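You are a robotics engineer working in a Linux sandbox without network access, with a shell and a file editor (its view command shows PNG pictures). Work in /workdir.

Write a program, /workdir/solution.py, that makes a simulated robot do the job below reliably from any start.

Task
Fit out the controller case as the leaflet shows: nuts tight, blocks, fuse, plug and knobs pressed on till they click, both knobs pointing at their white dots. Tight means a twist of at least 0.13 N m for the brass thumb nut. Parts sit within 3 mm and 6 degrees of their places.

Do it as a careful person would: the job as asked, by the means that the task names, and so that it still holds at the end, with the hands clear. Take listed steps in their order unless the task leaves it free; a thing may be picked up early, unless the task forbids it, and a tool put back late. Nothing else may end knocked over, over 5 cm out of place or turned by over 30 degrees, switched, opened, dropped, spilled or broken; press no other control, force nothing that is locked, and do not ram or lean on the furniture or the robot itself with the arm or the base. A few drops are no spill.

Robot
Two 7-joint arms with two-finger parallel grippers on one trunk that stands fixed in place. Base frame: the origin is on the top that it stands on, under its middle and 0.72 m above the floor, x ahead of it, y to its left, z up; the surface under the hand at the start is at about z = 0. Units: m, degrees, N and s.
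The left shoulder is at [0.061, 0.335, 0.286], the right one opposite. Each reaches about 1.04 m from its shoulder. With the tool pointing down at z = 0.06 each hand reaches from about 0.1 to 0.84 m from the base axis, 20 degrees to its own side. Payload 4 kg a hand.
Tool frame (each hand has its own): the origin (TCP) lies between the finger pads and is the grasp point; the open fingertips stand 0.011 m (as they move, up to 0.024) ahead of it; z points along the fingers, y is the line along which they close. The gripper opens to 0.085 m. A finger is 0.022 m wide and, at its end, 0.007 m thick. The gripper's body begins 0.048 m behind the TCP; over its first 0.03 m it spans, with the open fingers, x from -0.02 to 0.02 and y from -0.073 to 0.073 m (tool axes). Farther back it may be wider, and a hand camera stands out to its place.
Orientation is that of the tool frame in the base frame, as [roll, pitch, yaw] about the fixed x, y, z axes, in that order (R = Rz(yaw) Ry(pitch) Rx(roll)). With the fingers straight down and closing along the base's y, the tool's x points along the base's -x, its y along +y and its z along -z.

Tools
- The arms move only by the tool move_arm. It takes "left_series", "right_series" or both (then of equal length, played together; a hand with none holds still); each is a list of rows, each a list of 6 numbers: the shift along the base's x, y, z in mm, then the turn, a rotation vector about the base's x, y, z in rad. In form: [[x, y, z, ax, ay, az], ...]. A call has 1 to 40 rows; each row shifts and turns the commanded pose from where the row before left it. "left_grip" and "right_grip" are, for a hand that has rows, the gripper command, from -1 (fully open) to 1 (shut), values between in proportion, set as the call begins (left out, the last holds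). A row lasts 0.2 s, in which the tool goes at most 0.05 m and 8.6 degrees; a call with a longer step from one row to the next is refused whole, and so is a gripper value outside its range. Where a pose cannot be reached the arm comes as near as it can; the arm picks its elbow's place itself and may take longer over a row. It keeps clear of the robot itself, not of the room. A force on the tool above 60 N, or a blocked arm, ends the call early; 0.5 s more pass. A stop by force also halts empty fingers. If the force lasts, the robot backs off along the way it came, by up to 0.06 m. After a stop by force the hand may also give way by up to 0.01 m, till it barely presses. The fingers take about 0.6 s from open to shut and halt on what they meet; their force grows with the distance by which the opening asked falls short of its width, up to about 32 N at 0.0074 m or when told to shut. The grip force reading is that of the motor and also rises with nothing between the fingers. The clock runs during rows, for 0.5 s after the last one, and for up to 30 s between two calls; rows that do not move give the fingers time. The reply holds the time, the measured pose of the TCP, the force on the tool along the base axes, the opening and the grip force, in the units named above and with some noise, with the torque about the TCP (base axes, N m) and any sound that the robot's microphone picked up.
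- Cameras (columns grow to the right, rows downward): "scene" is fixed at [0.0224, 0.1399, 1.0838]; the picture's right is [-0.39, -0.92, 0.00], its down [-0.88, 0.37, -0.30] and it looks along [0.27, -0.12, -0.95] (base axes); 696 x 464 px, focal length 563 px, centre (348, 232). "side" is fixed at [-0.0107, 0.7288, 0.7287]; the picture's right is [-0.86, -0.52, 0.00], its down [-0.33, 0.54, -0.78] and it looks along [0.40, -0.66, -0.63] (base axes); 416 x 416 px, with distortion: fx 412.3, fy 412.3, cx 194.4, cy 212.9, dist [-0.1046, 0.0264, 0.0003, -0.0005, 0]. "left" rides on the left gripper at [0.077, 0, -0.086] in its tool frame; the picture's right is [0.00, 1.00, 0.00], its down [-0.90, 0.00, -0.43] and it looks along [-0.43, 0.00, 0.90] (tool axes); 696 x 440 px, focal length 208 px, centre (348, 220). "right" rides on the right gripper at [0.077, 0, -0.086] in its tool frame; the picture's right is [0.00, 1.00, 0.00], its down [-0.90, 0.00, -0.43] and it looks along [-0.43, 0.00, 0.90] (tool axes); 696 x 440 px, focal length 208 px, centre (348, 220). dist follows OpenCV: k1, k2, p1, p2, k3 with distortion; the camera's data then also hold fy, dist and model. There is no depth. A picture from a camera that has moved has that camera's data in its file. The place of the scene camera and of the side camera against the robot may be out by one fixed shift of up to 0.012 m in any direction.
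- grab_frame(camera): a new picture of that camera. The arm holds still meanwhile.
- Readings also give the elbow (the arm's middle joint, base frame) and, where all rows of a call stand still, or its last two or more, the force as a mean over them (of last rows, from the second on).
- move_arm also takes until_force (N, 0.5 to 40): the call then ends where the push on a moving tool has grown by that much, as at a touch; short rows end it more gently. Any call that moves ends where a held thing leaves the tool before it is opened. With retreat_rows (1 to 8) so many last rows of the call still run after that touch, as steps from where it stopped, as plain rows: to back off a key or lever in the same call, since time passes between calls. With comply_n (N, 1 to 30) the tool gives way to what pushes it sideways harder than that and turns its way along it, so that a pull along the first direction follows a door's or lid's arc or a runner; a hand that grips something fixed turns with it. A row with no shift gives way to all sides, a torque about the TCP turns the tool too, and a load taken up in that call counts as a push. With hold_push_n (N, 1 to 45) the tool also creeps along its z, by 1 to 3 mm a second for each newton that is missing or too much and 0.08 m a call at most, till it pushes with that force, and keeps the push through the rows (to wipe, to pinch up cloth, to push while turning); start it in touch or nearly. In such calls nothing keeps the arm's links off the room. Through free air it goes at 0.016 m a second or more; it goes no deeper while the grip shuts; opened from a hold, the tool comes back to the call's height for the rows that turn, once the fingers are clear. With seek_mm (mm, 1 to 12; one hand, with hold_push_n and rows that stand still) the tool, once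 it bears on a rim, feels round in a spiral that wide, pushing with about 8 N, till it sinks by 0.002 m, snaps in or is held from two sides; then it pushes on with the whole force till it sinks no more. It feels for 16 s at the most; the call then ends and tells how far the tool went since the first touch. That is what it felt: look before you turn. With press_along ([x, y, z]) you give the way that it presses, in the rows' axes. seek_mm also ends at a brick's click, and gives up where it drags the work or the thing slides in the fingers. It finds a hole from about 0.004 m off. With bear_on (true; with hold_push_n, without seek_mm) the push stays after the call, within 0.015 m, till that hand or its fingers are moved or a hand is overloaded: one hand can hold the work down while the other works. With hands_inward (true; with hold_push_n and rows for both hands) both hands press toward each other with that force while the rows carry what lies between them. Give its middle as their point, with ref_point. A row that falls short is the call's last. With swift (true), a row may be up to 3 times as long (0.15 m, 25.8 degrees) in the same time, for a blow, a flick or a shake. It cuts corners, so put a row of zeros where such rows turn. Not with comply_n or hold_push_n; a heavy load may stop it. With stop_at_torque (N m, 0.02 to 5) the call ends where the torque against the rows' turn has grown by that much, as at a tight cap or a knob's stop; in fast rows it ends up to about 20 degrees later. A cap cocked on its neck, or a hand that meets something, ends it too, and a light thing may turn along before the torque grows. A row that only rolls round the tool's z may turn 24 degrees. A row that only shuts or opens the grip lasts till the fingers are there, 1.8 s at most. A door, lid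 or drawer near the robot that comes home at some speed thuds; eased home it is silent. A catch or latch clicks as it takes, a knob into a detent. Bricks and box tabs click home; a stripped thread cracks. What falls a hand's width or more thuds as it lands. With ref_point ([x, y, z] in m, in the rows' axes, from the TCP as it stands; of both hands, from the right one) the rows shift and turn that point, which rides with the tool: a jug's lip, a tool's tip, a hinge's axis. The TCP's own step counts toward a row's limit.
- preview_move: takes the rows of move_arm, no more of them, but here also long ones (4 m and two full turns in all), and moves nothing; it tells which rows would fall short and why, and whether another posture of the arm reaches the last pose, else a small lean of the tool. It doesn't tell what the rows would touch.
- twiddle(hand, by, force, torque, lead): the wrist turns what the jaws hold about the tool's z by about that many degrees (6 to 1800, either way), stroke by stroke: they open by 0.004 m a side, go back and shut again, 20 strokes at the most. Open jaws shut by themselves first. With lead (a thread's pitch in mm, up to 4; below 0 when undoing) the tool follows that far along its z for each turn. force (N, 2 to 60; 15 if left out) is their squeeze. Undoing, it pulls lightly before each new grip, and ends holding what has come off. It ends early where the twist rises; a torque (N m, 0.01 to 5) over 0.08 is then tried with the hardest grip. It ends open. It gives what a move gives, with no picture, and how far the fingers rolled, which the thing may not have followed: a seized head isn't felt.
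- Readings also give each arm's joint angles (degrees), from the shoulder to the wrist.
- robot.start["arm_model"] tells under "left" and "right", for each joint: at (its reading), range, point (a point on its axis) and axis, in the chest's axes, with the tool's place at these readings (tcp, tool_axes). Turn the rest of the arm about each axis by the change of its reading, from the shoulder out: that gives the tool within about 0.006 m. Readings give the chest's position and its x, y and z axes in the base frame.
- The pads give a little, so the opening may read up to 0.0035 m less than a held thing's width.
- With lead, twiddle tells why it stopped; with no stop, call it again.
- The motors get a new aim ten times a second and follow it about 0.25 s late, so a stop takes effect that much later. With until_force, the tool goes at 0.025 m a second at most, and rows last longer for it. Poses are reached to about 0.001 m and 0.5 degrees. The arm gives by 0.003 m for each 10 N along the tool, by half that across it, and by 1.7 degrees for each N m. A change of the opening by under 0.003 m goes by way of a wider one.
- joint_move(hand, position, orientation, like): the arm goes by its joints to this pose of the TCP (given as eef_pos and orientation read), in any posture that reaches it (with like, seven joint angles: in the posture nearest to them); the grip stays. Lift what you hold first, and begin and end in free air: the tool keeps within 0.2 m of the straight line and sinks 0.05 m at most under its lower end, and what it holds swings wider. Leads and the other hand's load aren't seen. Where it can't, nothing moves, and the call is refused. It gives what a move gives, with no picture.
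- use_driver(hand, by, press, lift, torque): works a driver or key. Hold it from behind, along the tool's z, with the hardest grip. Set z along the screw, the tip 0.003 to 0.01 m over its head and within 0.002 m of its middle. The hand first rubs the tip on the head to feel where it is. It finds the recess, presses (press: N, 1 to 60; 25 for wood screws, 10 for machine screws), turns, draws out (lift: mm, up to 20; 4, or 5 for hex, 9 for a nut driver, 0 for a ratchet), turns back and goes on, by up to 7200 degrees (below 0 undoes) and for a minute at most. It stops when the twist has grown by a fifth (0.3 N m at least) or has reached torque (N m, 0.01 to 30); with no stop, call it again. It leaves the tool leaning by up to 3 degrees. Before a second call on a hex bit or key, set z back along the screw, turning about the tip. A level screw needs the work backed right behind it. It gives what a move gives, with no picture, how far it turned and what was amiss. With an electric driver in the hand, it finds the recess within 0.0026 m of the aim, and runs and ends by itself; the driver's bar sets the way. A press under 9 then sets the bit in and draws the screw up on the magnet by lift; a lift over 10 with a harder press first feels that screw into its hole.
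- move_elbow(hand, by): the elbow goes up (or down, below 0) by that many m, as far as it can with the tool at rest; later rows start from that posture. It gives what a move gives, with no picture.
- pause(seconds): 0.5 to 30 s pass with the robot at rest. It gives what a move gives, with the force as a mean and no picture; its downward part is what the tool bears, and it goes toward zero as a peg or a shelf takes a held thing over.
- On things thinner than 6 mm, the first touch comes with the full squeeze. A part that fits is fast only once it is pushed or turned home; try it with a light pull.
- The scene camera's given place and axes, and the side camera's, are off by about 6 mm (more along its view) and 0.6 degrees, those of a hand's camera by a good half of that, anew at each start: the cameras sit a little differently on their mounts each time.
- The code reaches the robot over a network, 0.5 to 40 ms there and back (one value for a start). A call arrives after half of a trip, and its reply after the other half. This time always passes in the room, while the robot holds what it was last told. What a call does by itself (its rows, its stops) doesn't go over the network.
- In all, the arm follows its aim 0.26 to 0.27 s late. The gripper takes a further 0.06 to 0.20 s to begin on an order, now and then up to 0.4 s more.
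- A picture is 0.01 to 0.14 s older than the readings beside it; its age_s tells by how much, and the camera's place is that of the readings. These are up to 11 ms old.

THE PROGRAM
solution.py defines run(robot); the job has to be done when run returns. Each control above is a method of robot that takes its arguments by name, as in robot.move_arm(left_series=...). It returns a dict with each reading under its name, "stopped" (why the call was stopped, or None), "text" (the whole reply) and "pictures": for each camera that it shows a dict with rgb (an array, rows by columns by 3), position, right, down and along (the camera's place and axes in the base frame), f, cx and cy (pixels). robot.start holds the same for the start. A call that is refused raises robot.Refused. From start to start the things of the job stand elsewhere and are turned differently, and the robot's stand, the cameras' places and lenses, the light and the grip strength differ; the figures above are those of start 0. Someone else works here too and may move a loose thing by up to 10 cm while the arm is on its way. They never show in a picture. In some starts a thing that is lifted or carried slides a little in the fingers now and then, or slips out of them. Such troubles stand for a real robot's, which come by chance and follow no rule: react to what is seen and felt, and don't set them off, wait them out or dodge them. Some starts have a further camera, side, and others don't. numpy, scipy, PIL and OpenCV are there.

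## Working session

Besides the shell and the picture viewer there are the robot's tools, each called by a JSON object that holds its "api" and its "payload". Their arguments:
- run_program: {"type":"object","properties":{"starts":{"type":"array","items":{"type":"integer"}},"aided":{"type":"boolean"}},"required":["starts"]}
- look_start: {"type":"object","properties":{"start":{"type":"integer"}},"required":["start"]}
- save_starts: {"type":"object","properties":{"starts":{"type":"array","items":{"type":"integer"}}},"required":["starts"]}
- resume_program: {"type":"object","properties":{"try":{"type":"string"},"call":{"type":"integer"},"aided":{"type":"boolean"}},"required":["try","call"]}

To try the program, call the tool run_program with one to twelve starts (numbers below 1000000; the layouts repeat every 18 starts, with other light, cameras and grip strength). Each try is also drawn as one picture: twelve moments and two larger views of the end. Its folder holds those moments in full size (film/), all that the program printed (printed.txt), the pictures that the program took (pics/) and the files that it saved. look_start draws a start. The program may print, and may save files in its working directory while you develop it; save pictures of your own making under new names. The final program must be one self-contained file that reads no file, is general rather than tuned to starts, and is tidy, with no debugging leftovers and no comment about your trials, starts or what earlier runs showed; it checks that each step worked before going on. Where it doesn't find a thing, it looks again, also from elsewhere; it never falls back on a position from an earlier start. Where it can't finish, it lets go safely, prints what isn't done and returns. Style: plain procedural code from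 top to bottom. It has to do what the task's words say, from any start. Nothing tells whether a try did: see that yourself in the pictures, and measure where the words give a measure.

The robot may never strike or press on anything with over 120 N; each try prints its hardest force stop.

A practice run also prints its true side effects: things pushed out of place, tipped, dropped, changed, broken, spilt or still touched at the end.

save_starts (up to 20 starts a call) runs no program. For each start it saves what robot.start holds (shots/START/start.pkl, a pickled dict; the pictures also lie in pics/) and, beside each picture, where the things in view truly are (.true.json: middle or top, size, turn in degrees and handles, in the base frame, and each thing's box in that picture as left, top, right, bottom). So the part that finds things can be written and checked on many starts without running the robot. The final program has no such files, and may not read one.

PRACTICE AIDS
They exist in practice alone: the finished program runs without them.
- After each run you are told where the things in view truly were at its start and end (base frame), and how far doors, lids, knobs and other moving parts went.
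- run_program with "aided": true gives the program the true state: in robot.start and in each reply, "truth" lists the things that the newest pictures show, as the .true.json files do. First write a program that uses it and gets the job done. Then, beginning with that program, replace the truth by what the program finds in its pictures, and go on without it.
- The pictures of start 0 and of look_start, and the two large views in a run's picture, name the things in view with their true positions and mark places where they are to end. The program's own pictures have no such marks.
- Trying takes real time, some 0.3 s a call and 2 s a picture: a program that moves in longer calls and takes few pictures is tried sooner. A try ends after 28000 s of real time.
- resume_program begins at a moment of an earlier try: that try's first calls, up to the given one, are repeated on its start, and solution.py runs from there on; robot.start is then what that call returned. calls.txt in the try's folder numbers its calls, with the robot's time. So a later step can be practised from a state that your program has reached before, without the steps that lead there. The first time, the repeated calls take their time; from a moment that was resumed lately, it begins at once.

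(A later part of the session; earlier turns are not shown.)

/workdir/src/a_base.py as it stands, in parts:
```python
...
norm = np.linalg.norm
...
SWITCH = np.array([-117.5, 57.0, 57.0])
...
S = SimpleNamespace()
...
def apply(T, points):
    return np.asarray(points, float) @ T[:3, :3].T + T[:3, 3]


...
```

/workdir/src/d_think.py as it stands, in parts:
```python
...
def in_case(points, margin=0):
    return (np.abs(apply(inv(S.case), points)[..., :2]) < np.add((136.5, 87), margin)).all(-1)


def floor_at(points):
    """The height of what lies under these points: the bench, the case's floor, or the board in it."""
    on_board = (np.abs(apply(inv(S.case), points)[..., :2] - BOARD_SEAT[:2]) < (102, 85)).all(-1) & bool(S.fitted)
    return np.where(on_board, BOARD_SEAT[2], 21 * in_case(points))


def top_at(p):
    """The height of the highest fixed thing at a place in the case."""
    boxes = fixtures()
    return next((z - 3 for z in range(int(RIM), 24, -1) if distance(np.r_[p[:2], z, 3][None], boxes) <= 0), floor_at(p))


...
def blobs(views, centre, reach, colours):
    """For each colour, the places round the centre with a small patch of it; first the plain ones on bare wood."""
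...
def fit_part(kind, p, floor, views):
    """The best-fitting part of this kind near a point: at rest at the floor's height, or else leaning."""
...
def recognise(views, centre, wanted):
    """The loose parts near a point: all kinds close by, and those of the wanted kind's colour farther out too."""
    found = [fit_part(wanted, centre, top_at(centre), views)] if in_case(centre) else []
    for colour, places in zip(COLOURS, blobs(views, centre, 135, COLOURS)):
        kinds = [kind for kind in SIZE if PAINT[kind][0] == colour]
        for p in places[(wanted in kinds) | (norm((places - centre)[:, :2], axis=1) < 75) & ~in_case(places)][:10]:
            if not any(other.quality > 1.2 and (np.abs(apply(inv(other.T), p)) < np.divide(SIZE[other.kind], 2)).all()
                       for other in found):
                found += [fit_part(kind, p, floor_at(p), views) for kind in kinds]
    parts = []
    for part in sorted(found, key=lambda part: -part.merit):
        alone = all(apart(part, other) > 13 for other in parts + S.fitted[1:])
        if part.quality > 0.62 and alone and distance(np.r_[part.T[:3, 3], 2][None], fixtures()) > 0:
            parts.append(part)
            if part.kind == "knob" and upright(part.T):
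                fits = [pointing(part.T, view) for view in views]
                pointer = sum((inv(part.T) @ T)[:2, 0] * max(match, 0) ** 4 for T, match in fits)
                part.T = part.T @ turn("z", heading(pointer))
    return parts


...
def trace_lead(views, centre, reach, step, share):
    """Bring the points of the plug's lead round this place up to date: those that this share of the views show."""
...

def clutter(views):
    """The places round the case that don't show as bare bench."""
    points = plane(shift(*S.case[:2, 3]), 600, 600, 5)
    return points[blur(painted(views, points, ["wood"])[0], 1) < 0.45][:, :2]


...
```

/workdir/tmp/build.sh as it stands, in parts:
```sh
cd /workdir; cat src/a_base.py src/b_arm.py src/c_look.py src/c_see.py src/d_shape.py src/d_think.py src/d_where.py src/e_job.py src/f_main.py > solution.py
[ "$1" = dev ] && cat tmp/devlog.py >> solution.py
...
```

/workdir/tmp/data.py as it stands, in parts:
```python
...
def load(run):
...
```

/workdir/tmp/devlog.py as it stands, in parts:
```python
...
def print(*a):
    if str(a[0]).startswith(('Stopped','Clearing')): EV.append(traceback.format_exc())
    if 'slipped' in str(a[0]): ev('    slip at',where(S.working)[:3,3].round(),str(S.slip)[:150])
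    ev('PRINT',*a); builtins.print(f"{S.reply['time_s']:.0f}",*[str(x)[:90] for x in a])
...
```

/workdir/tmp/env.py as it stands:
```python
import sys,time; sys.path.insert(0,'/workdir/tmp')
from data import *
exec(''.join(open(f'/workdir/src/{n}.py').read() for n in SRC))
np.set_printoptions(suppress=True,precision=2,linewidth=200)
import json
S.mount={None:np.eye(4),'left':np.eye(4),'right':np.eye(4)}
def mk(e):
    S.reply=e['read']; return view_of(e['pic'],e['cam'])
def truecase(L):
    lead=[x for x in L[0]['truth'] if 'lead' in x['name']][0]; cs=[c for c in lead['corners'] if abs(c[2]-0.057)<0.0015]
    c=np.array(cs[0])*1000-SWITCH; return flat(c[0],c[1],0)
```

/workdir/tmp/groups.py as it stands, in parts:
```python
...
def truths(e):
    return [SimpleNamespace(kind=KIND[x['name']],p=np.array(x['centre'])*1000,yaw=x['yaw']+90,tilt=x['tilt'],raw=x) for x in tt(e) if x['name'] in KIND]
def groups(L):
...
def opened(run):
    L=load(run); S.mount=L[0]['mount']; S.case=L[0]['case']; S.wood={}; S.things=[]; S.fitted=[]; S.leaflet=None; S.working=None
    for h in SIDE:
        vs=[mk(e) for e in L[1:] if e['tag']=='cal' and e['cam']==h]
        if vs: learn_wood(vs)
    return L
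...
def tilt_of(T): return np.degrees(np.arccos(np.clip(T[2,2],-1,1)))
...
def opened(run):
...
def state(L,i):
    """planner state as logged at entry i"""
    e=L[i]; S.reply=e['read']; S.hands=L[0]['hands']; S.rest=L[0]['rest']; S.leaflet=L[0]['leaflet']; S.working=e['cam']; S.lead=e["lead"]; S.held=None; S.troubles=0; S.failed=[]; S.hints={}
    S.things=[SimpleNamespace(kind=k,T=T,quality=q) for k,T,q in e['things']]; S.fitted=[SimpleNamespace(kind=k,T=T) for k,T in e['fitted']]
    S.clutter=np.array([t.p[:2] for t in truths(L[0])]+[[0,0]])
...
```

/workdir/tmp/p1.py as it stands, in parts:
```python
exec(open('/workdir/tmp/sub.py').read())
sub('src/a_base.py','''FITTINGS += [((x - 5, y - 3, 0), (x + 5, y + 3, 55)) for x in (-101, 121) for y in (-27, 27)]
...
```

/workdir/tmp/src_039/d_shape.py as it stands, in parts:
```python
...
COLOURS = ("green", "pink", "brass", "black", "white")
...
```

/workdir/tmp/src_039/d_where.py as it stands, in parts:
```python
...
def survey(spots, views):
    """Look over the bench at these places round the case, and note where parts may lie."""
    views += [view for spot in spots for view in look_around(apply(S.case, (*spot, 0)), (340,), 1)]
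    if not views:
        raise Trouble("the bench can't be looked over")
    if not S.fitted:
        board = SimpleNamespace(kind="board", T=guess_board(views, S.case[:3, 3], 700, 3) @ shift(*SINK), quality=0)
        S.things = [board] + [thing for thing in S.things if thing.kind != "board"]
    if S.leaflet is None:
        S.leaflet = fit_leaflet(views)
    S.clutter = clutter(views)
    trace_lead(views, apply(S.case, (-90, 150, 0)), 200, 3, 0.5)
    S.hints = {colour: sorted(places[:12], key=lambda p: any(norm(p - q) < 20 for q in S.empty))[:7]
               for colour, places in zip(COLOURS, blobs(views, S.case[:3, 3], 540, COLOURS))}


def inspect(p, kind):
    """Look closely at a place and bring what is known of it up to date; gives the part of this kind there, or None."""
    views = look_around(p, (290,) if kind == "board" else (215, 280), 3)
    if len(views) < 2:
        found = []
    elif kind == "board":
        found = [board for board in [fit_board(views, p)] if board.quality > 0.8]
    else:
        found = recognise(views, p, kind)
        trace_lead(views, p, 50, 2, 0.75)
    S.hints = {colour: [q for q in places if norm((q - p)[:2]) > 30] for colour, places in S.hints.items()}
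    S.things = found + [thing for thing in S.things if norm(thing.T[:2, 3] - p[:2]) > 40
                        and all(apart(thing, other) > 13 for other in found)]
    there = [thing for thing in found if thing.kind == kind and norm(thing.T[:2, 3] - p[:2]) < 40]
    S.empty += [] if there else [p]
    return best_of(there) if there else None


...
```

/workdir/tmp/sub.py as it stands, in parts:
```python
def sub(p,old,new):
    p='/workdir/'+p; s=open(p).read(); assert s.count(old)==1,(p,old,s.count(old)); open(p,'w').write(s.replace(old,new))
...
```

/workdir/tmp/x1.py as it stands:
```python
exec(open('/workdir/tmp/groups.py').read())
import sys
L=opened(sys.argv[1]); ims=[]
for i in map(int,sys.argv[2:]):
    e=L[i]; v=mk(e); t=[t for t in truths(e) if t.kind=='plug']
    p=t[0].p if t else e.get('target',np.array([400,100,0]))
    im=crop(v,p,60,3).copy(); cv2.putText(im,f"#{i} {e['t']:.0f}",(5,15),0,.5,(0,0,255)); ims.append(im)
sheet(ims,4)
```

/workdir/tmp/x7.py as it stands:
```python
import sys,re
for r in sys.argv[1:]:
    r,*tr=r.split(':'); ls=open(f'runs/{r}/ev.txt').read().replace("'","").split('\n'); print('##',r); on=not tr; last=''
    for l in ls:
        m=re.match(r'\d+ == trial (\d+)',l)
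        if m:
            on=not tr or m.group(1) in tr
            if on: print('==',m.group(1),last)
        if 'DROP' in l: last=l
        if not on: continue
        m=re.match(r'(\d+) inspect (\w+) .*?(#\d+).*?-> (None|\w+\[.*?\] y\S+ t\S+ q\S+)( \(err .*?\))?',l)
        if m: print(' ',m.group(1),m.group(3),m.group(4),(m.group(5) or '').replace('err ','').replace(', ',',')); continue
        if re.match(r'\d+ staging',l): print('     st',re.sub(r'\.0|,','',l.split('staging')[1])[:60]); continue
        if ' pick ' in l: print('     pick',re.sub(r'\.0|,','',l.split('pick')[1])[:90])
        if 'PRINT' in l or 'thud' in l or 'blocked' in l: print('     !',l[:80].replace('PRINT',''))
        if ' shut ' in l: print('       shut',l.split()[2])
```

```bash
cd /workdir && export OMP_NUM_THREADS=1 OPENBLAS_NUM_THREADS=1 && cat tmp/groups.py && python tmp/x1.py 040_start20 46 47 48 49 50 51 52 53 && cp tmp/a.png tmp/b.png && python tmp/x1.py 040_start27 38 39 40 41 42 43 44 45
```

```text
# builds tmp/groups.pkl: light-weight list of 3-view groups, pre and hold pictures with truth
SRC=['a_base','b_arm','c_look','c_see','d_shape']+(['d_think'] if __import__('os').path.exists('/workdir/src/d_think.py') else [])+['d_where','e_job']
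exec(open('/workdir/tmp/env.py').read())
KIND={'circuit board':'board','brass thumb nut':'nut','four-way terminal block':'block4','three-way terminal block':'block3','pointer knob':'knob','cube fuse':'fuse','switch plug':'plug'}
R20=['020_start%d'%s for s in (2,3,5,6,7,8,16,17)]
def truths(e):
    return [SimpleNamespace(kind=KIND[x['name']],p=np.array(x['centre'])*1000,yaw=x['yaw']+90,tilt=x['tilt'],raw=x) for x in tt(e) if x['name'] in KIND]
def groups(L):
    G={}
    for i,e in enumerate(L):
        if 'group' in e: G.setdefault(e['group'],[]).append(e)
    out=[]
    for g,es in G.items():
        kind=es[0]['tag'].split()[1]
        c=[t for e in es for t in truths(e) if t.kind==kind]
        if not c: continue
        t=min(c,key=lambda t:norm(t.p-es[0]['target']))
        out.append((g,kind,t,es))
    return out
def crop(v,p,r=24,k=3):
    c=project(v,p); M=np.array([[k,0,k*(r-c[0])],[0,k,k*(r-c[1])]])
    return cv2.warpAffine(v.rgb,M,(2*r*k,2*r*k),flags=cv2.INTER_CUBIC).clip(0,255).astype(np.uint8)

def opened(run):
    L=load(run); S.mount=L[0]['mount']; S.case=L[0]['case']; S.wood={}; S.things=[]; S.fitted=[]; S.leaflet=None; S.working=None
    for h in SIDE:
        vs=[mk(e) for e in L[1:] if e['tag']=='cal' and e['cam']==h]
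        if vs: learn_wood(vs)
    return L
def draw(v,kind,T,p=None,r=24,k=3,col=(255,0,255)):
    p=T[:3,3] if p is None else p
    im=crop(v,p,r,k).copy(); c=project(v,p); sh=SHAPE[kind]
    t=apply(inv(T),camera(v)[:3,3]); t/=norm(t); l,rr=sh[:,6:9]@t,sh[:,9:12]@t
    w=(np.abs((l>0)*1.-(rr>0))+sh[:,12]*np.clip(3*np.minimum(l,rr),0,1))*(t[2]<=sh[:,14])
    for q in (project(v,apply(T,sh[w>.3,:3]))-c+r)*k: cv2.circle(im,(int(round(q[0])),int(round(q[1]))),0,col,-1)
    return im
def scene(L,i):
    """state at log entry i"""
    lf=[x for e in L for x in (tt(e) if 'truth' in e and e['truth'] is not None else []) if 'leaflet' in x['name']][0]
    S.leaflet=flat(lf['centre'][0]*1000,lf['centre'][1]*1000,lf['yaw']+90)@shift(-96.5)
    S.fitted=[SimpleNamespace(kind='board',T=S.case@shift(*BOARD_SEAT)@shift(*SINK))] if any(e['tag']=='board' for e in L[:i]) else []
def tilt_of(T): return np.degrees(np.arccos(np.clip(T[2,2],-1,1)))
def draw(v,kind,T,p=None,r=24,k=3,col=(255,0,255)):
    p=T[:3,3] if p is None else p
    im=crop(v,p,r,k).copy(); c=project(v,p); sh=SHAPE[kind]
    t=apply(inv(T),camera(v)[:3,3]); t/=norm(t); l,rr=sh[:,6:9]@t,sh[:,9:12]@t
    w=(np.abs((l>0)*1.-(rr>0))+sh[:,12]*np.clip(3*np.minimum(l,rr),0,1))*(t[2]<=sh[:,14])
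    for s in sh[w>.3]:
        a,b=((project(v,apply(T,[s[:3]-s[3:6]/4,s[:3]+s[3:6]/4]))-c+r)*k).round().astype(int).clip(-999,9999)
        cv2.line(im,tuple(map(int,a)),tuple(map(int,b)),col,1)
    return im
_opened=opened
def opened(run):
    import os
    fn=f'/workdir/tmp/cal_{run}.pkl'; L=load(run)
    if not os.path.exists(fn):
        S.hands=L[0]['hands']; S.mount={None:np.eye(4),'left':np.eye(4),'right':np.eye(4)}
        c=calibrate([mk(e) for e in L[1:] if e['tag']=='cal'],L[0]['case']); print('cal',run,c[:2,3],heading(c[:2,0]).round(2)); pickle.dump((c,S.mount),open(fn,'wb'))
    S.case,S.mount=pickle.load(open(fn,'rb')); S.wood={}; S.things=[]; S.fitted=[]; S.leaflet=None; S.working=None
    for h in SIDE:
        vs=[mk(e) for e in L[1:] if e['tag']=='cal' and e['cam']==h]
        if vs: learn_wood(vs)
    return L
def state(L,i):
    """planner state as logged at entry i"""
    e=L[i]; S.reply=e['read']; S.hands=L[0]['hands']; S.rest=L[0]['rest']; S.leaflet=L[0]['leaflet']; S.working=e['cam']; S.lead=e["lead"]; S.held=None; S.troubles=0; S.failed=[]; S.hints={}
    S.things=[SimpleNamespace(kind=k,T=T,quality=q) for k,T,q in e['things']]; S.fitted=[SimpleNamespace(kind=k,T=T) for k,T in e['fitted']]
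    S.clutter=np.array([t.p[:2] for t in truths(L[0])]+[[0,0]])
def plot(sets,c,half=90,k=3):
    """top view and two side views of coloured point sets"""
    ims=[]
    for a,b in ((0,1),(0,2),(1,2)):
        im=np.full((2*half*k,2*half*k,3),255,np.uint8)
        for pts,col in sets:
            for p in pts: cv2.circle(im,(int((p[a]-c[a]+half)*k),int((half-p[b]+c[b])*k)),max(1,int(p[3]*k)) if len(p)>3 else 1,col,1)
        ims.append(im)
    return ims
cal 040_start20 [394.96  10.13] -0.03
cal 040_start27 [ 394.8  -289.87] 0.07
```

View /workdir/tmp/b.png

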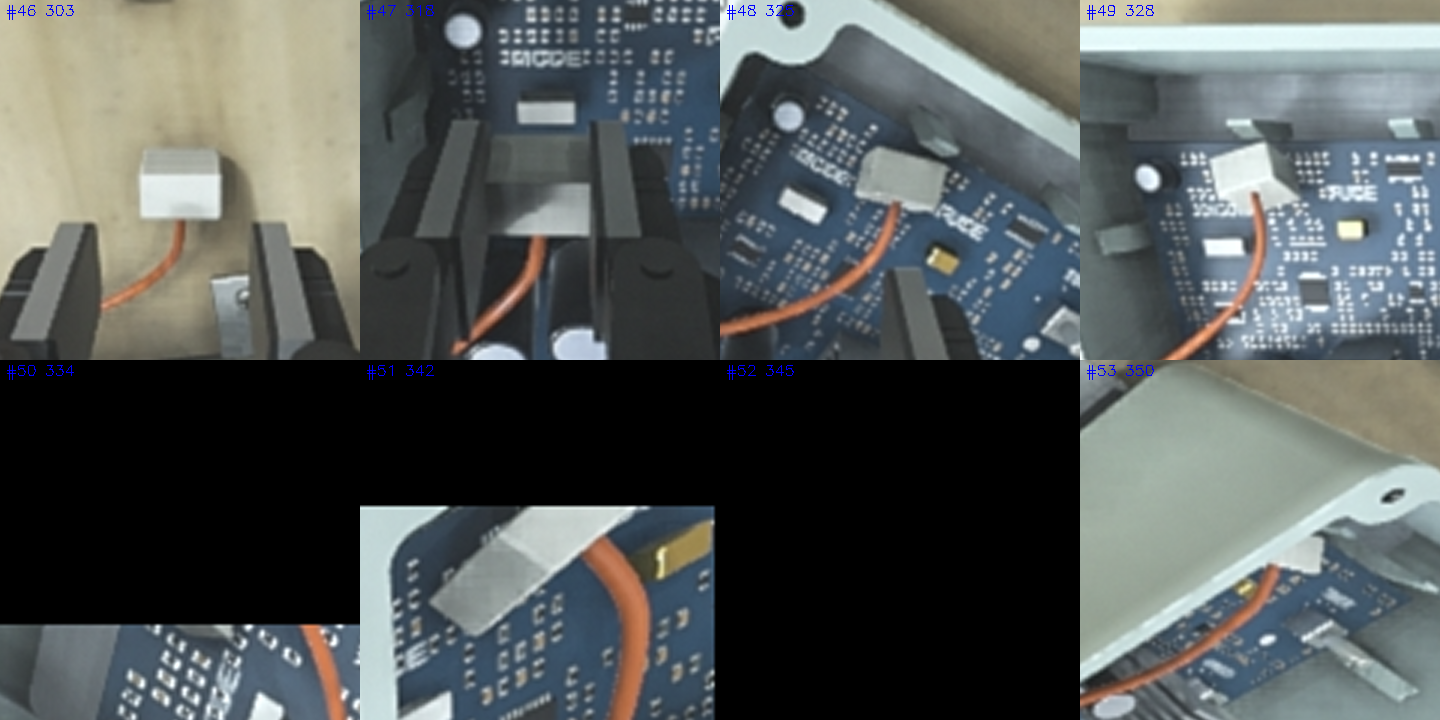

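View /workdir/tmp/a.png

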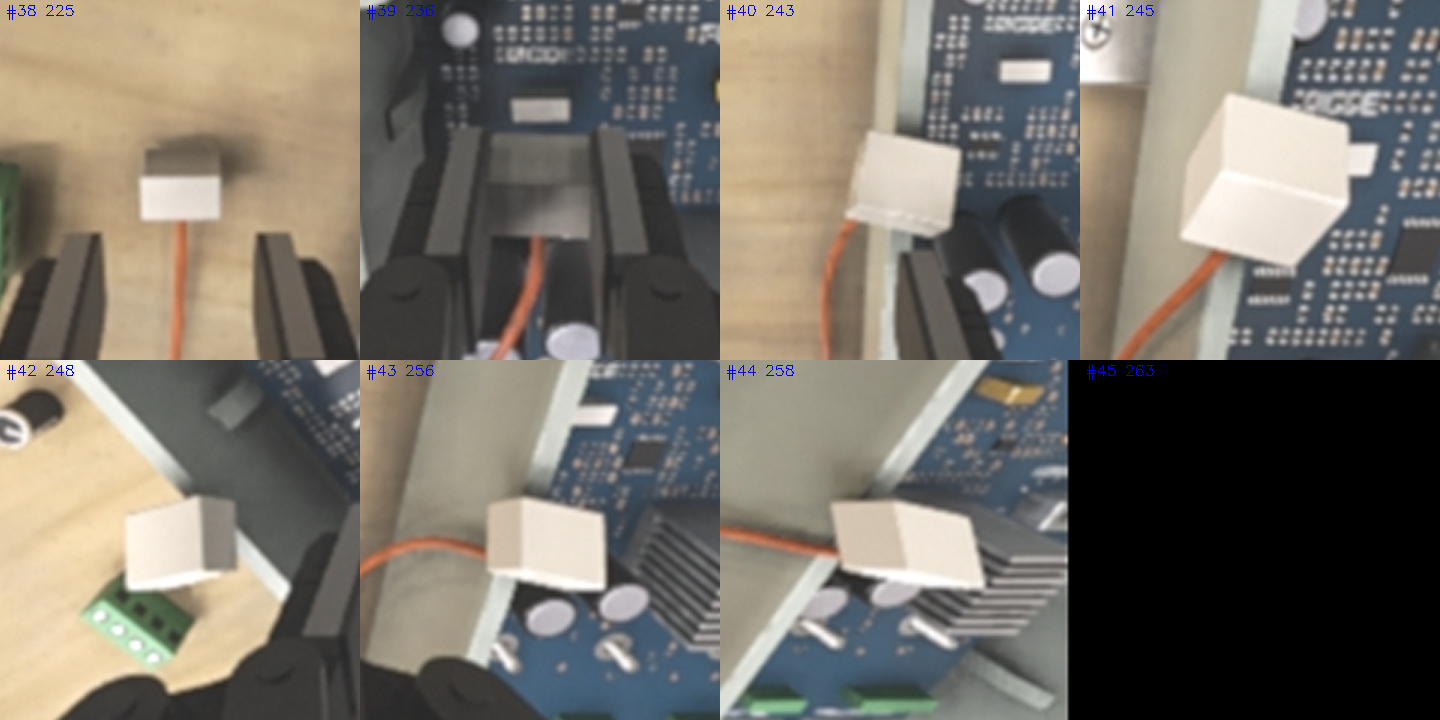

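```bash
cd /workdir && grep -n -B12 -A6 -i "force" runs/040_start22/ev.txt | grep -v "^--" | tail -60 | cut -c1-230
```

```text
47-418 pick nut right lean 0 cost 5 w18 g38 across -60 [0.0, 0.0, 20.5] e [0.0, 0.0, 0.0]
48-433 confirm #58 right lean 0 nut[289, 210, 8] y-6 t0 q1.57 (err [-0.2, 0.2, -0.5] 0 tilt 0) moved [-0.3, 0.0, 0.0] 
49-438     shut 18.0 [288.7, 210.5, 27.6]
50:445     move_arm {'until_force': 3} -> stopped in row 8 (right hand): the force on the tool changed [] [335.1, 189.9, 27.4] F [0.1, 0.1, -0.5] gap 18.0
51-459 inspect plug [242.0, 219.0, 9.0] #59+3 -> plug[242, 219, 9] y93 t180 q1.33 (err [-0.1, 0.1, 0.0] -180 tilt 180) | others: []
52-459 plan inf
53-459 staging plug None
54-459 staging plug (345, 'right', 15, [235.0, 227.0, 9.0], -1.0, -25)
55-459 pick plug right lean 15 cost 345 w13 g33 across -72 [-12.2, 0.0, 23.5] e [10.0, 3.0, 39.0]
56-496 confirm #62 right lean 15 plug[242, 219, 9] y94 t180 q1.21 (err [0.0, -0.0, 0.0] -179 tilt 180) moved [0.1, -0.2, 0.0] 
57-501     shut 13.6 [258.5, 225.8, 27.9]
58:512     move_arm {'until_force': 3} -> stopped in row 8 (right hand): the force on the tool changed [] [241.7, 242.7, 27.8] F [0.5, -0.5, 0.4] gap 13.6
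59-525 inspect plug [234.0, 227.0, 9.0] #63+3 -> plug[242, 219, 9] y120 t180 q1.42 (err [-0.1, 0.0, 0.0] 179 tilt 180) | others: []
60-525 plan inf
61-525 staging plug (2862, 'right', 45, [426.0, 216.0, 11.0], -0.0, -92)
62-525 pick plug right lean 45 cost 2862 w13 g33 across 120 [-4.5, 0.0, 30.3] e [-24.0, -14.0, 28.0]
63-543 confirm #66 right lean 45 plug[243, 220, 9] y122 t180 q0.79 (err [1.4, 1.1, 0.0] -179 tilt 180) moved [1.5, 1.0, 0.0] 
64-549     shut 13.7 [222.1, 207.0, 28.6]
65:565     move_arm {'until_force': 3} -> stopped in row 4 (right hand): the force on the tool changed [] [431.5, 199.5, 48.0] F [-6.0, -4.4, 1.8] gap 13.1
66-581 inspect plug [413.0, 208.0, 24.0] #67+3 -> plug[399, 190, 17] y-23 t14 q0.68 (err [-1.3, -0.6, 5.0] 177 tilt 90) | others: []
67-581 pick plug right lean 15 cost 808 w21 g31 across -114 [-1.6, 0.0, 24.6] e [32.0, -14.0, 4.0]
68-596 confirm #70 right lean 15 plug[397, 193, 17] y-27 t14 q0.39 (err [-3.4, 1.5, 5.0] 173 tilt 90) moved [-2.1, 2.2, 0.0] 
69-605     shut 1.6 [403.0, 189.3, 40.9]
70-606 PRINT the fingers didn't close on the plug alone
71-615 inspect plug [397.0, 193.0, 17.0] #71+3 -> plug[381, 180, 7] y-169 t90 q0.94 (err [0.1, 0.5, -0.5] -0 tilt 90) | others: []
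72-615 plan inf
73-615 staging plug (1759, 'right', 15, [249.0, 230.0, 6.0], 0.0, -116)
74-615 pick plug right lean 15 cost 1759 w21 g41 across -79 [-2.0, 0.0, 22.3] e [34.0, 7.0, 4.0]
75-640 confirm #74 right lean 15 plug[380, 180, 7] y-169 t90 q0.84 (err [-0.7, 0.8, -0.5] -0 tilt 90) moved [-0.8, 0.3, 0.0] 
76:647     move_arm {'right_grip': 1.0} -> stopped in row 1 (right hand): the force on the tool passed  [] [376.4, 181.0, 37.7] F [1.5, 0.2, 5.7] gap 2.0
77-647     shut 2.0 [376.4, 181.0, 37.7]
78-648 PRINT the fingers didn't close on the plug alone
79-660 inspect plug [380.0, 180.0, 7.0] #75+3 -> plug[391, 192, 7] y-108 t90 q0.90 (err [0.3, 0.4, -0.5] 0 tilt 90) | others: []
80-660 plan inf
81-660 staging plug (1747, 'right', 15, [249.0, 230.0, 6.0], -0.0, -10)
82-660 pick plug right lean 15 cost 1747 w18 g38 across -108 [2.0, 0.0, 22.3] e [33.0, -11.0, 4.0]
83-688 confirm #78 right lean 15 plug[391, 193, 7] y-109 t90 q0.96 (err [0.3, 1.0, -0.5] -1 tilt 90) moved [-0.1, 0.6, 0.0] 
84-695     shut 17.9 [395.1, 192.0, 27.8]
85:708     move_arm {'until_force': 3} -> stopped in row 8 (right hand): the force on the tool changed [] [249.9, 233.6, 27.9] F [-0.3, -2.0, 0.4] gap 17.9
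86-721 inspect plug [249.0, 230.0, 7.0] #79+3 -> plug[249, 231, 7] y-11 t90 q1.04 (err [-0.0, -0.0, -0.5] 1 tilt 90) | others: []
87-721 plan inf
88-721 staging plug (876, 'right', 45, [249.0, 230.0, 9.0], 1.0, 34)
89-721 pick plug right lean 45 cost 876 w21 g41 across 79 [-1.5, 0.0, 27.8] e [28.0, -5.0, 28.0]
90-740 confirm #82 right lean 45 plug[249, 231, 7] y-10 t90 q0.91 (err [0.2, -0.1, -0.5] 2 tilt 90) moved [0.2, -0.1, 0.0] 
91-746     shut 2.2 [267.6, 227.4, 27.8]
92-747 PRINT the fingers didn't close on the plug alone
93-758 inspect plug [249.0, 231.0, 7.0] #83+3 -> plug[282, 232, 12] y-160 t160 q1.29 (err [-0.4, -0.4, 0.5] 179 tilt 160) | others: []
94-758 plan inf
95-758 staging plug (2371, 'right', 45, [438.0, 202.0, 10.0], -0.0, -28)
96-758 pick plug right lean 45 cost 2371 w21 g41 across 110 [-1.0, 0.0, 22.5] e [-27.0, -10.0, 28.0]
97-796 confirm #86 right lean 45 plug[281, 231, 12] y-157 t160 q1.15 (err [-1.0, -0.8, 0.5] -178 tilt 160) moved [-0.6, -0.4, 0.0] 
98-802     shut 21.2 [267.1, 224.0, 27.5]
99:817     move_arm {'until_force': 3} -> stopped in row 4 (right hand): the force on the tool changed [] [450.7, 195.5, 37.2] F [0.5, -1.3, 1.1] gap 20.6
100-830 inspect plug [438.0, 202.0, 21.0] #87+3 -> plug[407, 212, 14] y134 t143 q1.48 (err [-0.6, 0.0, -0.4] -180 tilt 141) | others: []
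101-830 plan inf
102-830 staging plug (2793, 'right', 15, [222.0, 274.0, 11.0], 0.0, 59)
103-830 pick plug right lean 15 cost 2793 w13 g33 across -46 [13.4, 0.0, 19.1] e [-7.0, -7.0, 39.0]
104-854 confirm #90 right lean 15 plug[407, 212, 14] y134 t143 q1.68 (err [-1.0, 0.1, -0.4] 180 tilt 141) moved [-0.4, 0.1, 0.0] 
105-859     shut 13.2 [393.9, 199.1, 28.5]
106:871     move_arm {'until_force': 3} -> stopped in row 7 (right hand): the force on the tool changed [] [222.6, 273.8, 37.3] F [0.7, -0.9, 0.6] gap 13.1
```

```bash
cd /workdir && python tmp/x7.py 040_start26 | cut -c1-150 | grep -v "None $" ; python tmp/x7.py 040_start25:5:6 | cut -c1-150
```

```text
## 040_start26
  100 #17 board[298, -243, 18] y-51 t0 q1.91  ([-0.6,0.3,0.2] -0 tilt 0)
     pick  board left lean 0 cost 12 w34 g54 across -51 [0 0 17.7] e [0 0 0]
       shut 33.8
== 0 
  168 #25 plug[16, 111, 12] y-63 t40 q1.31  ([-0.4,-0.3,0.2] 6 tilt 44)
     st  plug (125 right 15 [121 222 13] 1 -123)
     pick  plug right lean 15 cost 125 w21 g41 across 22 [0.5 0 16.7] e [13 -33 4]
       shut 21.3
  234 #29 plug[121, 226, 11] y-105 t45 q1.21  ([-0.5,0.5,-0.0] 1 tilt 39)
     st  plug (1487 right 15 [163 231 7] -0 -165)
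     pick  plug right lean 15 cost 1487 w21 g41 across 165 [-6.9 0 20] e [-3 -10 39]
       shut 20.7
  289 #33 plug[180, 243, 12] y35 t159 q1.29  ([-0.3,-0.6,0.5] -179 tilt 156)
     st  plug None
     st  plug (42 right 0 [178 277 13] -1 -146)
     pick  plug right lean 0 cost 42 w21 g41 across -56 [4 0 15.2] e [0 0 0]
       shut 21.1
  363 #37 plug[177, 274, 12] y22 t158 q1.13  ([-0.2,0.3,0.6] -179 tilt 156)
     st  plug None
     st  plug (28 right 15 [178 274 13] -1 -204)
     pick  plug right lean 15 cost 28 w21 g41 across -69 [0.7 0 17.6] e [0 0 0]
       shut 21.1
  424 #41 plug[173, 278, 11] y0 t159 q0.68  ([-0.5,0.5,0.4] -180 tilt 156)
     st  plug None
     st  plug (71 right 15 [159 278 12] -1 -221)
     pick  plug right lean 15 cost 71 w21 g41 across -90 [4.6 0 16.8] e [0 0 0]
       shut 21.3
  1011 #139 plug[154, 283, 12] y5 t158 q1.42  ([-0.1,-0.0,0.5] -177 tilt 156)
     st  plug None
     st  plug (295 right 15 [140 281 13] -1 -218)
     pick  plug right lean 15 cost 295 w21 g28 across -87 [0.7 0 17.7] e [0 0 0]
       shut 21.3
  1091 #143 plug[137, 282, 12] y9 t156 q1.34  ([-0.6,0.0,0.1] -179 tilt 154)
     st  plug None
     st  plug (292 right 30 [234 278 10] 0 -153)
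     pick  plug right lean 30 cost 292 w21 g41 across -82 [-1.3 0 20.8] e [20 3 35]
       shut 21.1
  1169 #147 plug[224, 277, 11] y-177 t45 q1.21  ([-0.4,0.1,-0.0] 0 tilt 39)
     pick  plug left lean 45 cost 814 w21 g31 across -87 [1.9 0 21.1] e [28 2 28]
       shut 22.0
## 040_start25
== 5 466 DROP [271.0, 200.0] False
  475 #62 None 
  491 #65 None 
  501 #68 None 
  517 #71 None 
  526 #74 None 
  537 #75 None 
  559 #78 None 
  597 #88 plug[370, 239, 7] y14 t90 q0.99  ([0.2,-0.1,-0.5] 0 tilt 90)
     st  plug (816 left 45 [170 254 12] 1 88)
     pick  plug left lean 45 cost 816 w21 g41 across 119 [-4.3 0 25] e [25 14 28]
       shut 21.4
  670 #92 plug[177, 236, 11] y99 t45 q1.19  ([-0.2,0.5,-0.0] -0 tilt 49)
     st  plug (133 right 0 [204 270 10] 1 -182)
     pick  plug right lean 0 cost 133 w21 g41 across -171 [8 0 15.5] e [0 0 0]
       shut 21.2
     ! 716  the plug slipped out of the fingers
  728 #96 plug[237, 253, 11] y143 t45 q1.21  ([0.0,0.3,-0.0] -0 tilt 51)
     st  plug (191 right 0 [182 232 10] 1 -170)
     pick  plug right lean 0 cost 191 w21 g41 across -142 [8 0 15.5] e [0 0 0]
       shut 21.1
  776 #100 plug[182, 233, 11] y163 t45 q1.19  ([-0.1,0.1,-0.0] 1 tilt 42)
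     st  plug (238 right 0 [182 233 10] 1 -168)
     pick  plug right lean 0 cost 238 w21 g41 across -122 [8 0 15.5] e [0 0 0]
       shut 21.2
  823 #104 plug[186, 230, 11] y172 t23 q1.47  ([-0.3,0.2,-0.5] 1 tilt 27)
     st  plug (21 right 0 [183 232 9] 1 -143)
     pick  plug right lean 0 cost 21 w21 g41 across -99 [4 0 21.2] e [0 0 0]
       shut 21.2
  865 #108 plug[188, 237, 13] y180 t19 q1.20  ([-0.4,0.2,0.6] -0 tilt 20)
     pick  plug right lean 15 cost 181 w21 g31 across 91 [-5.7 0 20.9] e [0 0 0]
       shut 21.2
== 6 912 DROP [369.0, 142.0] False
  923 #113 None 
  939 #116 plug[435, 204, 12] y83 t79 q1.38  ([-0.0,0.1,0.4] 1 tilt 76)
     st  plug (738 right 30 [325 244 9] 1 -259)
     pick  plug right lean 30 cost 738 w13 g33 across -112 [-10.2 0 25.3] e [18 -8 35]
       shut 1.3
     ! 964  the fingers didnt close on the plug alone
  975 #120 None 
  994 #123 None 
  1015 #126 None 
  1032 #129 plug[168, 211, 10] y-151 t90 q1.29  ([0.1,0.2,-0.5] -17 tilt 90)
     st  plug (2073 right 0 [343 246 10] -0 -211)
     pick  plug right lean 0 cost 2073 w18 g38 across -61 [8 0 16] e [0 0 0]
       shut 18.2
  1077 #133 plug[344, 246, 10] y148 t90 q1.26  ([0.1,0.6,-0.5] 1 tilt 90)
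     st  plug (721 left 45 [195 211 9] 1 -206)
     pick  plug left lean 45 cost 721 w13 g33 across 148 [5.6 0 29.2] e [15 24 28]
       shut 14.0
  1144 #137 plug[187, 212, 11] y169 t45 q1.23  ([-0.4,-0.3,-0.0] -0 tilt 47)
     st  plug (253 right 0 [343 246 10] 1 -213)
     pick  plug right lean 0 cost 253 w21 g41 across -116 [8 0 15.5] e [0 0 0]
       shut 20.9
  1191 #141 plug[358, 249, 10] y123 t90 q1.42  ([-0.2,0.2,-0.5] -24 tilt 90)
     st  plug (751 left 45 [362 247 9] 1 -193)
     pick  plug left lean 45 cost 751 w13 g33 across -57 [-5.6 0 29.2] e [24 16 28]
       shut 13.5
  1249 #145 plug[370, 251, 11] y123 t7 q1.41  ([-0.6,0.2,1.3] 1 tilt 7)
     pick  plug left lean 0 cost 68 w21 g31 across -147 [4 0 21.7] e [0 0 0]
       shut 21.3
```

```bash
cd /workdir && export OMP_NUM_THREADS=1 OPENBLAS_NUM_THREADS=1 && grep "inspect" runs/040_start26/ev.txt | sed -n 7,16p | cut -c1-200; grep "inspect" runs/040_start20/ev.txt | tail -28 | cut -c1-90; cat src/d_shape.py | sed -n 95,222p
```

```text
488 inspect plug [159.0, 278.0, 10.0] #45+3 -> None | others: []
498 inspect plug [358.0, 148.0, 9.0] #48+3 -> None | others: []
518 inspect plug [145.0, -422.0, 9.0] #51+3 -> None | others: []
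533 inspect plug [454.0, 316.0, 9.0] #54+3 -> None | others: []
548 inspect plug [475.0, -200.0, 9.0] #57+3 -> None | others: []
557 inspect plug [-2.0, -314.0, 9.0] #60+1 -> None | others: []
576 inspect plug [661.0, 322.0, 9.0] #61+3 -> None | others: []
620 inspect plug [34.0, 388.0, 9.0] #70+3 -> None | others: []
637 inspect plug [181.0, -134.0, 9.0] #73+3 -> None | others: []
650 inspect plug [478.0, -110.0, 9.0] #76+3 -> None | others: []
334 inspect plug [480.0, 89.0, 10.0] #48+3 -> None | others: []
350 inspect plug [557.0, 283.0, 9.0] #51+3 -> None | others: []
361 inspect plug [476.0, 271.0, 9.0] #54+3 -> None | others: []
378 inspect plug [98.0, -29.0, 9.0] #57+3 -> None | others: []
394 inspect plug [584.0, -182.0, 9.0] #60+3 -> None | others: []
407 inspect plug [584.0, 202.0, 9.0] #63+3 -> None | others: []
422 inspect plug [242.0, 94.0, 9.0] #66+3 -> None | others: []
463 inspect plug [47.0, 391.0, 9.0] #76+3 -> None | others: []
480 inspect plug [764.0, -245.0, 9.0] #79+2 -> None | others: []
498 inspect plug [584.0, 163.0, 9.0] #81+3 -> None | others: []
520 inspect plug [-49.0, -119.0, 9.0] #84+3 -> None | others: []
544 inspect plug [617.0, 232.0, 9.0] #87+3 -> None | others: []
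544 inspect plug [-40.0, -467.0, 9.0] #90+0 -> None | others: []
559 inspect plug [104.0, -26.0, 9.0] #90+3 -> None | others: []
605 inspect plug [764.0, -278.0, 9.0] #100+3 -> None | others: []
621 inspect plug [296.0, 133.0, 9.0] #103+3 -> None | others: []
635 inspect plug [584.0, -161.0, 9.0] #106+3 -> None | others: []
654 inspect plug [584.0, -113.0, 9.0] #109+3 -> None | others: []
670 inspect plug [710.0, -254.0, 9.0] #112+3 -> None | others: []
685 inspect plug [53.0, 64.0, 9.0] #115+3 -> None | others: ['plug[107, -27, 10] y157 t90 
700 inspect plug [107.0, -27.0, 10.0] #118+3 -> None | others: []
740 inspect plug [398.0, -137.0, 9.0] #128+3 -> None | others: []
755 inspect plug [584.0, -77.0, 9.0] #131+3 -> None | others: []
768 inspect plug [464.0, -134.0, 9.0] #134+3 -> None | others: []
782 inspect plug [584.0, -140.0, 9.0] #137+3 -> None | others: []
792 inspect plug [-46.0, -329.0, 9.0] #140+1 -> None | others: []
805 inspect plug [584.0, 52.0, 9.0] #141+3 -> None | others: []
820 inspect plug [275.0, 262.0, 9.0] #144+3 -> None | others: []
# ---------------------------------------------------------------- colours and edges in a picture

# Hues against the bench's wood, as log(red / green) and log(yellow / blue).
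HUES = {"wood": (0, 0), "green": (-0.33, -0.14), "pink": (0.33, -0.12), "brass": (0.06, 0.3),
        "grey": (-0.06, -0.18), "blue": (-0.2, -0.36), "orange": (0.26, 0.18)}
PAINT = {"block4": ["green"], "block3": ["green"], "fuse": ["pink", "white", "black"], "nut": ["brass"],
         "knob": ["black", "white"], "plug": ["white", "black"], "board": ["blue"], "leaflet": ["white"],
         "stud bar": ["white"]}
COLOURS = ("green", "pink", "brass", "black", "white")


def blur(image, sigma):
    return cv2.GaussianBlur(image, (0, 0), sigma)


def slopes(image):
    return [cv2.Sobel(image, cv2.CV_32F, *axis, scale=1 / 8) for axis in ((1, 0), (0, 1))]


def tones(rgb):
    r, g, b = np.moveaxis(np.log(rgb + 15), -1, 0)
    return np.stack([(r + g + b) / 3, r - g, (r + g) / 2 - b], -1)


def learn_wood(views):
    """The colour of the bench beside the case, as this camera shows it."""
    points = apply(S.case, grid(np.arange(-150, 100, 10), np.r_[-260:-140:10, 150:260:10], [0]))[None]
    seen = [tones(sample(view.rgb, project(view, points)))[sample(view.free, project(view, points)) > 0.99]
            for view in views]
    S.wood[views[0].hand] = np.median(np.vstack(seen), axis=0)


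def hues(view):
    """For each colour, how much each pixel looks like it; only thin things count as orange, the lead's colour."""
    if not view.hues:
        colour = tones(blur(view.rgb, 0.8)) - S.wood[view.hand]
        nearness = np.stack([-((colour[..., 1:] - np.float32(h)) ** 2).sum(2) / 0.012 for h in HUES.values()])
        nearness = np.exp(nearness - nearness.max(0))
        shares = dict(zip(HUES, nearness / nearness.sum(0)))
        wood = np.average(colour[..., 0], weights=shares["wood"] * view.free + 1e-6)
        shares["white"] = shares["grey"] * np.clip(1.6 + 3.5 * (colour[..., 0] - wood), 0, 1)
        shares["black"] = shares.pop("grey") - shares["white"]
        broad = cv2.morphologyEx(shares["orange"], cv2.MORPH_OPEN, np.ones((11, 11))) > 0.3
        shares["orange"] *= cv2.dilate(broad.astype(np.uint8), np.ones((9, 9))) == 0
        view.hues = {name: (255 * share + 0.5).astype(np.uint8) for name, share in shares.items()}
    return view.hues


def hue(view, name):
    return hues(view)[name] / np.float32(255)


def window(view, p, radius):
    """The part of a view that shows what lies round a point."""
    pixels, size = project(view, p + grid(*[(-radius, radius)] * 3)), np.array(view.free.shape[::-1])
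    low = np.clip(pixels.min(0), 0, size - 16).astype(int)
    high = np.clip(pixels.max(0), low + 16, size).astype(int)
    cut = np.s_[low[1]:high[1], low[0]:high[0]]
    part = dict(rgb=view.rgb[cut], free=view.free[cut], centre=view.centre - low, key=None,
                hues={name: share[cut] for name, share in hues(view).items()})
    return SimpleNamespace(**vars(view) | part)


def edge_maps(view, kind, sigma):
    """Per pixel: the run of edges (as a doubled angle), the slope of brightness, and that of the kind's paint."""
    if view.key != (kind, sigma):
        x, y = slopes(blur(tones(view.rgb), 0.7) * np.float32([1, 1.2, 1.2]))
        energy = blur((x * x + y * y).sum(2), 2) + 0.02 ** 2
        run = np.dstack([(x * x - y * y).sum(2), 2 * (x * y).sum(2)]) / energy[..., None]
        run /= np.sqrt(norm(run, axis=2, keepdims=True) + 0.3)
        paint = slopes(blur(sum(hue(view, name) for name in PAINT[kind]), 0.7))
        maps = np.dstack([run, x[..., 0] / np.sqrt(energy), y[..., 0] / np.sqrt(energy), 2 * paint[0], 2 * paint[1]])
        view.maps = np.dstack([blur(maps * view.free[..., None], sigma) * (1 + sigma) ** 0.5, view.free])
        view.key = (kind, sigma)
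    return view.maps


def evidence(kind, poses, views, sigma):
    """For each pose, in mm a view: how much of the shape's edges the views bear out, is in view, and faces them."""
    shape, sums = SHAPE[kind], 0
    for view in views:
        T = (inv(camera(view)) @ poses).astype(np.float32)
        place, run = (T[:, :3, :3] @ shape[:, i:i + 3].T for i in (0, 3))
        place += T[:, :3, 3:]
        toward = -(T[:, :3, 3:] * T[:, :3, :3]).sum(1)
        toward /= norm(toward, axis=1, keepdims=True)
        left, right = toward @ shape[:, 6:9].T, toward @ shape[:, 9:12].T
        u, v = (place[:, i] / np.maximum(place[:, 2], 1) for i in (0, 1))
        du, dv = run[:, 0] - u * run[:, 2], run[:, 1] - v * run[:, 2]
        size = np.hypot(du, dv) + 1e-6
        du, dv = du / size, dv / size
        maps = np.moveaxis(sample(edge_maps(view, kind, sigma), np.stack([u, v], -1) * view.f + view.centre), -1, 0)
        rim = (left > 0).astype(np.float32) - (right > 0)
        weight = np.abs(rim) + shape[:, 12] * np.clip(3 * np.minimum(left, right), 0, 1)
        weight *= np.minimum(size, 1.3 * norm(shape[:, 3:6], axis=1)) * (toward[:, 2:] <= shape[:, 14])
        plain = maps[0] * (dv * dv - du * du) - 2 * maps[1] * du * dv
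        signed = shape[:, 13] * (maps[2] * dv - maps[3] * du) + rim * (maps[4] * dv - maps[5] * du)
        answer = plain * (1 - 0.7 * np.abs(shape[:, 13])) + signed
        sums = sums + np.array([weight * maps[6] * answer, weight * maps[6], weight]).sum(2)
    return sums / len(views)


def merit(kind, poses, views, sigma):
    borne_out, in_view, _ = evidence(kind, poses, views, sigma)
    return borne_out - 0.5 * in_view


def rated(kind, T, views):
    """A thing at this pose; its quality is about 1.3 where it truly is, and under 0.6 elsewhere."""
    borne_out, in_view, facing = evidence(kind, T[None], views, 0.5)[:, 0]
    return SimpleNamespace(kind=kind, T=T, merit=borne_out - 0.5 * in_view,
                           quality=borne_out / max(in_view, 0.55 * facing, 1))


def best_of(things):
    return max(things, key=lambda thing: thing.merit)


def polish(kind, T, views, spread, frame=np.eye(4), sigmas=(2, 1, 0.5)):
    """The thing at the pose near T that fits best; spread tells how far to try along and about the frame's axes."""
    spread, count = np.array(spread, float), 20 * np.count_nonzero(spread)
    for sigma in np.repeat(sigmas, 3):
        steps = np.r_[np.zeros((1, 6)), np.random.normal(size=(count, 6)) * spread]
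        pivot = shift(*T[:3, 3]) @ shift(*-frame[:3, 3]) @ frame
        scores = merit(kind, pivot @ nudge(steps) @ inv(pivot) @ T, views, sigma)
        T = pivot @ nudge(steps[np.argsort(scores)[-4:]].mean(0)) @ inv(pivot) @ T
        spread *= 0.72
    return rated(kind, T, views)
```

```bash
cd /workdir && export OMP_NUM_THREADS=1 OPENBLAS_NUM_THREADS=1 && cat tmp/env.py && cat > tmp/t_ends.py <<'EOF'
exec(open('/workdir/tmp/groups.py').read())
import glob,os
def lead_ends(lead):
    near = cdist(lead, lead) < 24
    out = lead - near @ lead / near.sum(1, keepdims=True)
    score = norm(out, axis=1)
    ends = (score > 6) & (near.sum(1) > 8) & (score >= (near * score).max(1))
    tips = (lead + 8 * out / (score[:, None] + 1e-6))[ends]
    return sorted(tips, key=lambda p: -norm((p - apply(S.case, SWITCH))[:2]))
for r in sorted(glob.glob('runs/03[789]_start*')+glob.glob('runs/040_start*')):
    L=pickle.load(open(r+'/log.pkl','rb')); S.case=L[0]['case']; res=[]
    for i in range(2,len(L)):
        if L[i-1]['tag']=='survey' and L[i]['tag']!='survey':
            t=[t for e in L[max(1,i-10):i][::-1] for t in truths(e) if t.kind=='plug']
            if not t: continue
            E=lead_ends(L[i]['lead']); d=[norm((e-t[0].p)[:2]) for e in E]
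            res.append(f"n{len(L[i]['lead'])} {len(E)} rank {int(np.argmin(d)) if d else None} d{min(d,default=-1):.0f}")
    print(os.path.basename(r),' | '.join(res))
EOF
python tmp/t_ends.py
```

```text
import sys,time; sys.path.insert(0,'/workdir/tmp')
from data import *
exec(''.join(open(f'/workdir/src/{n}.py').read() for n in SRC))
np.set_printoptions(suppress=True,precision=2,linewidth=200)
import json
S.mount={None:np.eye(4),'left':np.eye(4),'right':np.eye(4)}
def mk(e):
    S.reply=e['read']; return view_of(e['pic'],e['cam'])
def truecase(L):
    lead=[x for x in L[0]['truth'] if 'lead' in x['name']][0]; cs=[c for c in lead['corners'] if abs(c[2]-0.057)<0.0015]
    c=np.array(cs[0])*1000-SWITCH; return flat(c[0],c[1],0)
037_start54 n108 6 rank 0 d3
037_start55 n195 9 rank 0 d7 | n248 11 rank 0 d31 | n148 11 rank 0 d8 | n189 5 rank 0 d13 | n140 7 rank 0 d9 | n184 9 rank 0 d9
037_start61 n57 3 rank 0 d45
037_start62 n149 6 rank 0 d14
037_start64 n333 11 rank 0 d11 | n121 6 rank 0 d4
037_start67 n105 3 rank 0 d20
037_start68 n215 9 rank 0 d4
037_start71 n123 6 rank 0 d3
038_start73 n561 14 rank 0 d7
038_start74 n218 10 rank 1 d5
038_start76 n243 12 rank 2 d7 | n359 12 rank 1 d31 | n244 12 rank 2 d12 | n241 8 rank 0 d24
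038_start77 n183 10 rank 1 d5
038_start81 n140 5 rank 0 d4
038_start83 n221 10 rank 1 d5
038_start87 n167 11 rank 0 d7 | n132 5 rank 0 d10
038_start88 n141 4 rank 1 d6 | n138 3 rank 0 d9
039_start102 n100 5 rank 1 d31
039_start103 n104 7 rank 0 d20
039_start90 n101 6 rank 0 d20
039_start91 n446 15 rank 0 d8 | n164 9 rank 0 d14
039_start93 n154 9 rank 1 d8
039_start94 n157 7 rank 1 d11
039_start96 n182 10 rank 1 d2 | n153 6 rank 0 d4 | n335 7 rank 0 d5
039_start97 n110 3 rank 0 d3 | n131 5 rank 3 d13
040_start18 n206 8 rank 0 d13 | n99 5 rank 0 d3
040_start20 n176 9 rank 0 d16 | n201 5 rank 0 d16 | n241 11 rank 0 d7 | n170 10 rank 0 d3
040_start22 n153 5 rank 1 d6
040_start25 n90 4 rank 0 d66 | n282 12 rank 1 d22
040_start26 n166 7 rank 0 d14 | n130 4 rank 0 d16 | n409 11 rank 0 d14 | n208 7 rank 0 d17
040_start27 n128 5 rank 0 d6 | n167 7 rank 0 d56 | n594 9 rank 0 d8 | n237 12 rank 0 d8
040_start30 n101 4 rank 1 d21 | n334 9 rank 0 d22
040_start43 n96 2 rank 0 d161 | n110 4 rank 0 d38
040_start7 n104 6 rank 0 d3
```

```bash
cd /workdir && export OMP_NUM_THREADS=1 OPENBLAS_NUM_THREADS=1 && cp -r src tmp/src_040 && python - <<'EOF'
exec(open('/workdir/tmp/sub.py').read())
sub('src/d_think.py','''    found = [fit_part(wanted, centre, top_at(centre), views)] if in_case(centre) else []
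''','''    found = [fit_part(wanted, centre, top_at(centre), views)] if in_case(centre) else []
    found += [fit_part(wanted, p, p[2] - 10 if p[2] > floor_at(p) + 22 else floor_at(p), views)
              for p in lead_ends() if wanted == "plug" and norm((p - centre)[:2]) < 55]
''')
sub('src/d_think.py','''def clutter(views):''','''def lead_ends():
    """Where the plug may lie: just beyond the ends of the traced lead, the farthest from the switch first."""
    near = cdist(S.lead, S.lead) < 24
    outward = S.lead - near @ S.lead / near.sum(1, keepdims=True)
    lopsided = norm(outward, axis=1)
    ends = (lopsided > 6) & (near.sum(1) > 8) & (lopsided >= (near * lopsided).max(1, initial=0))
    return sorted(S.lead[ends] + 8 * outward[ends] / lopsided[ends, None],
                  key=lambda p: -norm((p - apply(S.case, SWITCH))[:2]))


def clutter(views):''')
sub('src/d_where.py','''        found = recognise(views, p, kind)
        trace_lead(views, p, 50, 2, 0.75)
''','''        trace_lead(views, p, 50, 2, 0.75)
        found = recognise(views, p, kind)
''')
sub('src/d_where.py','''               for colour, places in zip(COLOURS, blobs(views, S.case[:3, 3], 540, COLOURS))}
''','''               for colour, places in zip(COLOURS, blobs(views, S.case[:3, 3], 540, COLOURS))}
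    S.hints["white"][1:1] = lead_ends()[:3]
''')
EOF
cat > tmp/t_refind.py <<'EOF'
exec(open('/workdir/tmp/groups.py').read())
import sys
for a in sys.argv[1:]:
    r,*idx=a.split(':'); L=opened(r)
    for i in map(int,idx):
        state(L,i); es=[e for e in L if e.get('group')==i]; views=[mk(e) for e in es]; p=es[0]['target']
        t=[t for e in es for t in truths(e) if t.kind=='plug']
        trace_lead(views,p,50,2,.75); t0=time.time(); f=recognise(views,p,'plug')
        print(r,i,'true',t and (t[0].p.round(),round(t[0].tilt)),'ends',[q.round() for q in lead_ends() if norm((q-p)[:2])<55],[(x.T[:3,3].round(),round(tilt_of(x.T)),round(x.quality,2)) for x in f if x.kind=='plug'],round(time.time()-t0,1))
EOF
python tmp/t_refind.py 040_start26:45:41:25 040_start20:48 040_start27:40 040_start22:67 040_start25:62:113:120
```

```text
cal 040_start26 [294.99  10.06] -0.02
040_start26 45 true (array([154., 283.,  11.]), 156) ends [array([141., 275.,   1.]), array([159., 224.,  31.])] [] 1.5
040_start26 41 true (array([174., 278.,  11.]), 156) ends [array([159., 269.,  -2.]), array([175., 224.,  31.])] [(array([174., 278.,  11.]), 158, np.float64(0.76))] 1.5
040_start26 25 true (array([ 16., 111.,  12.]), 44) ends [array([ 12., 128.,  -3.])] [(array([ 16., 111.,  12.]), 40, np.float64(1.31))] 1.7
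040_start20 48 true (array([494.,  38.,  44.]), 29) ends [array([496.,  37.,  49.]), array([437., 113.,  11.]), array([435.,  63.,  97.])] [(array([494.,  38.,  45.]), 27, np.float64(0.95))] 4.3
040_start27 40 true (array([ 460., -200.,   88.]), 49) ends [array([ 439., -181.,   99.]), array([ 433., -197.,   49.])] [] 3.5
040_start22 67 true (array([400., 191.,  12.]), 90) ends [array([388., 190.,  20.]), array([395., 182.,  98.])] [(array([399., 190.,  15.]), 13, np.float64(0.69))] 3.8
cal 040_start25 [395.     9.92] -0.08
040_start25 62 true (array([370., 239.,   7.]), 90) ends [] [] 4.3
040_start25 113 true (array([435., 204.,  12.]), 76) ends [array([325., 123.,  22.])] [(array([435., 205.,  12.]), 79, np.float64(1.21))] 3.7
040_start25 120 true (array([168., 211.,  11.]), 90) ends [] [] 2.4
```

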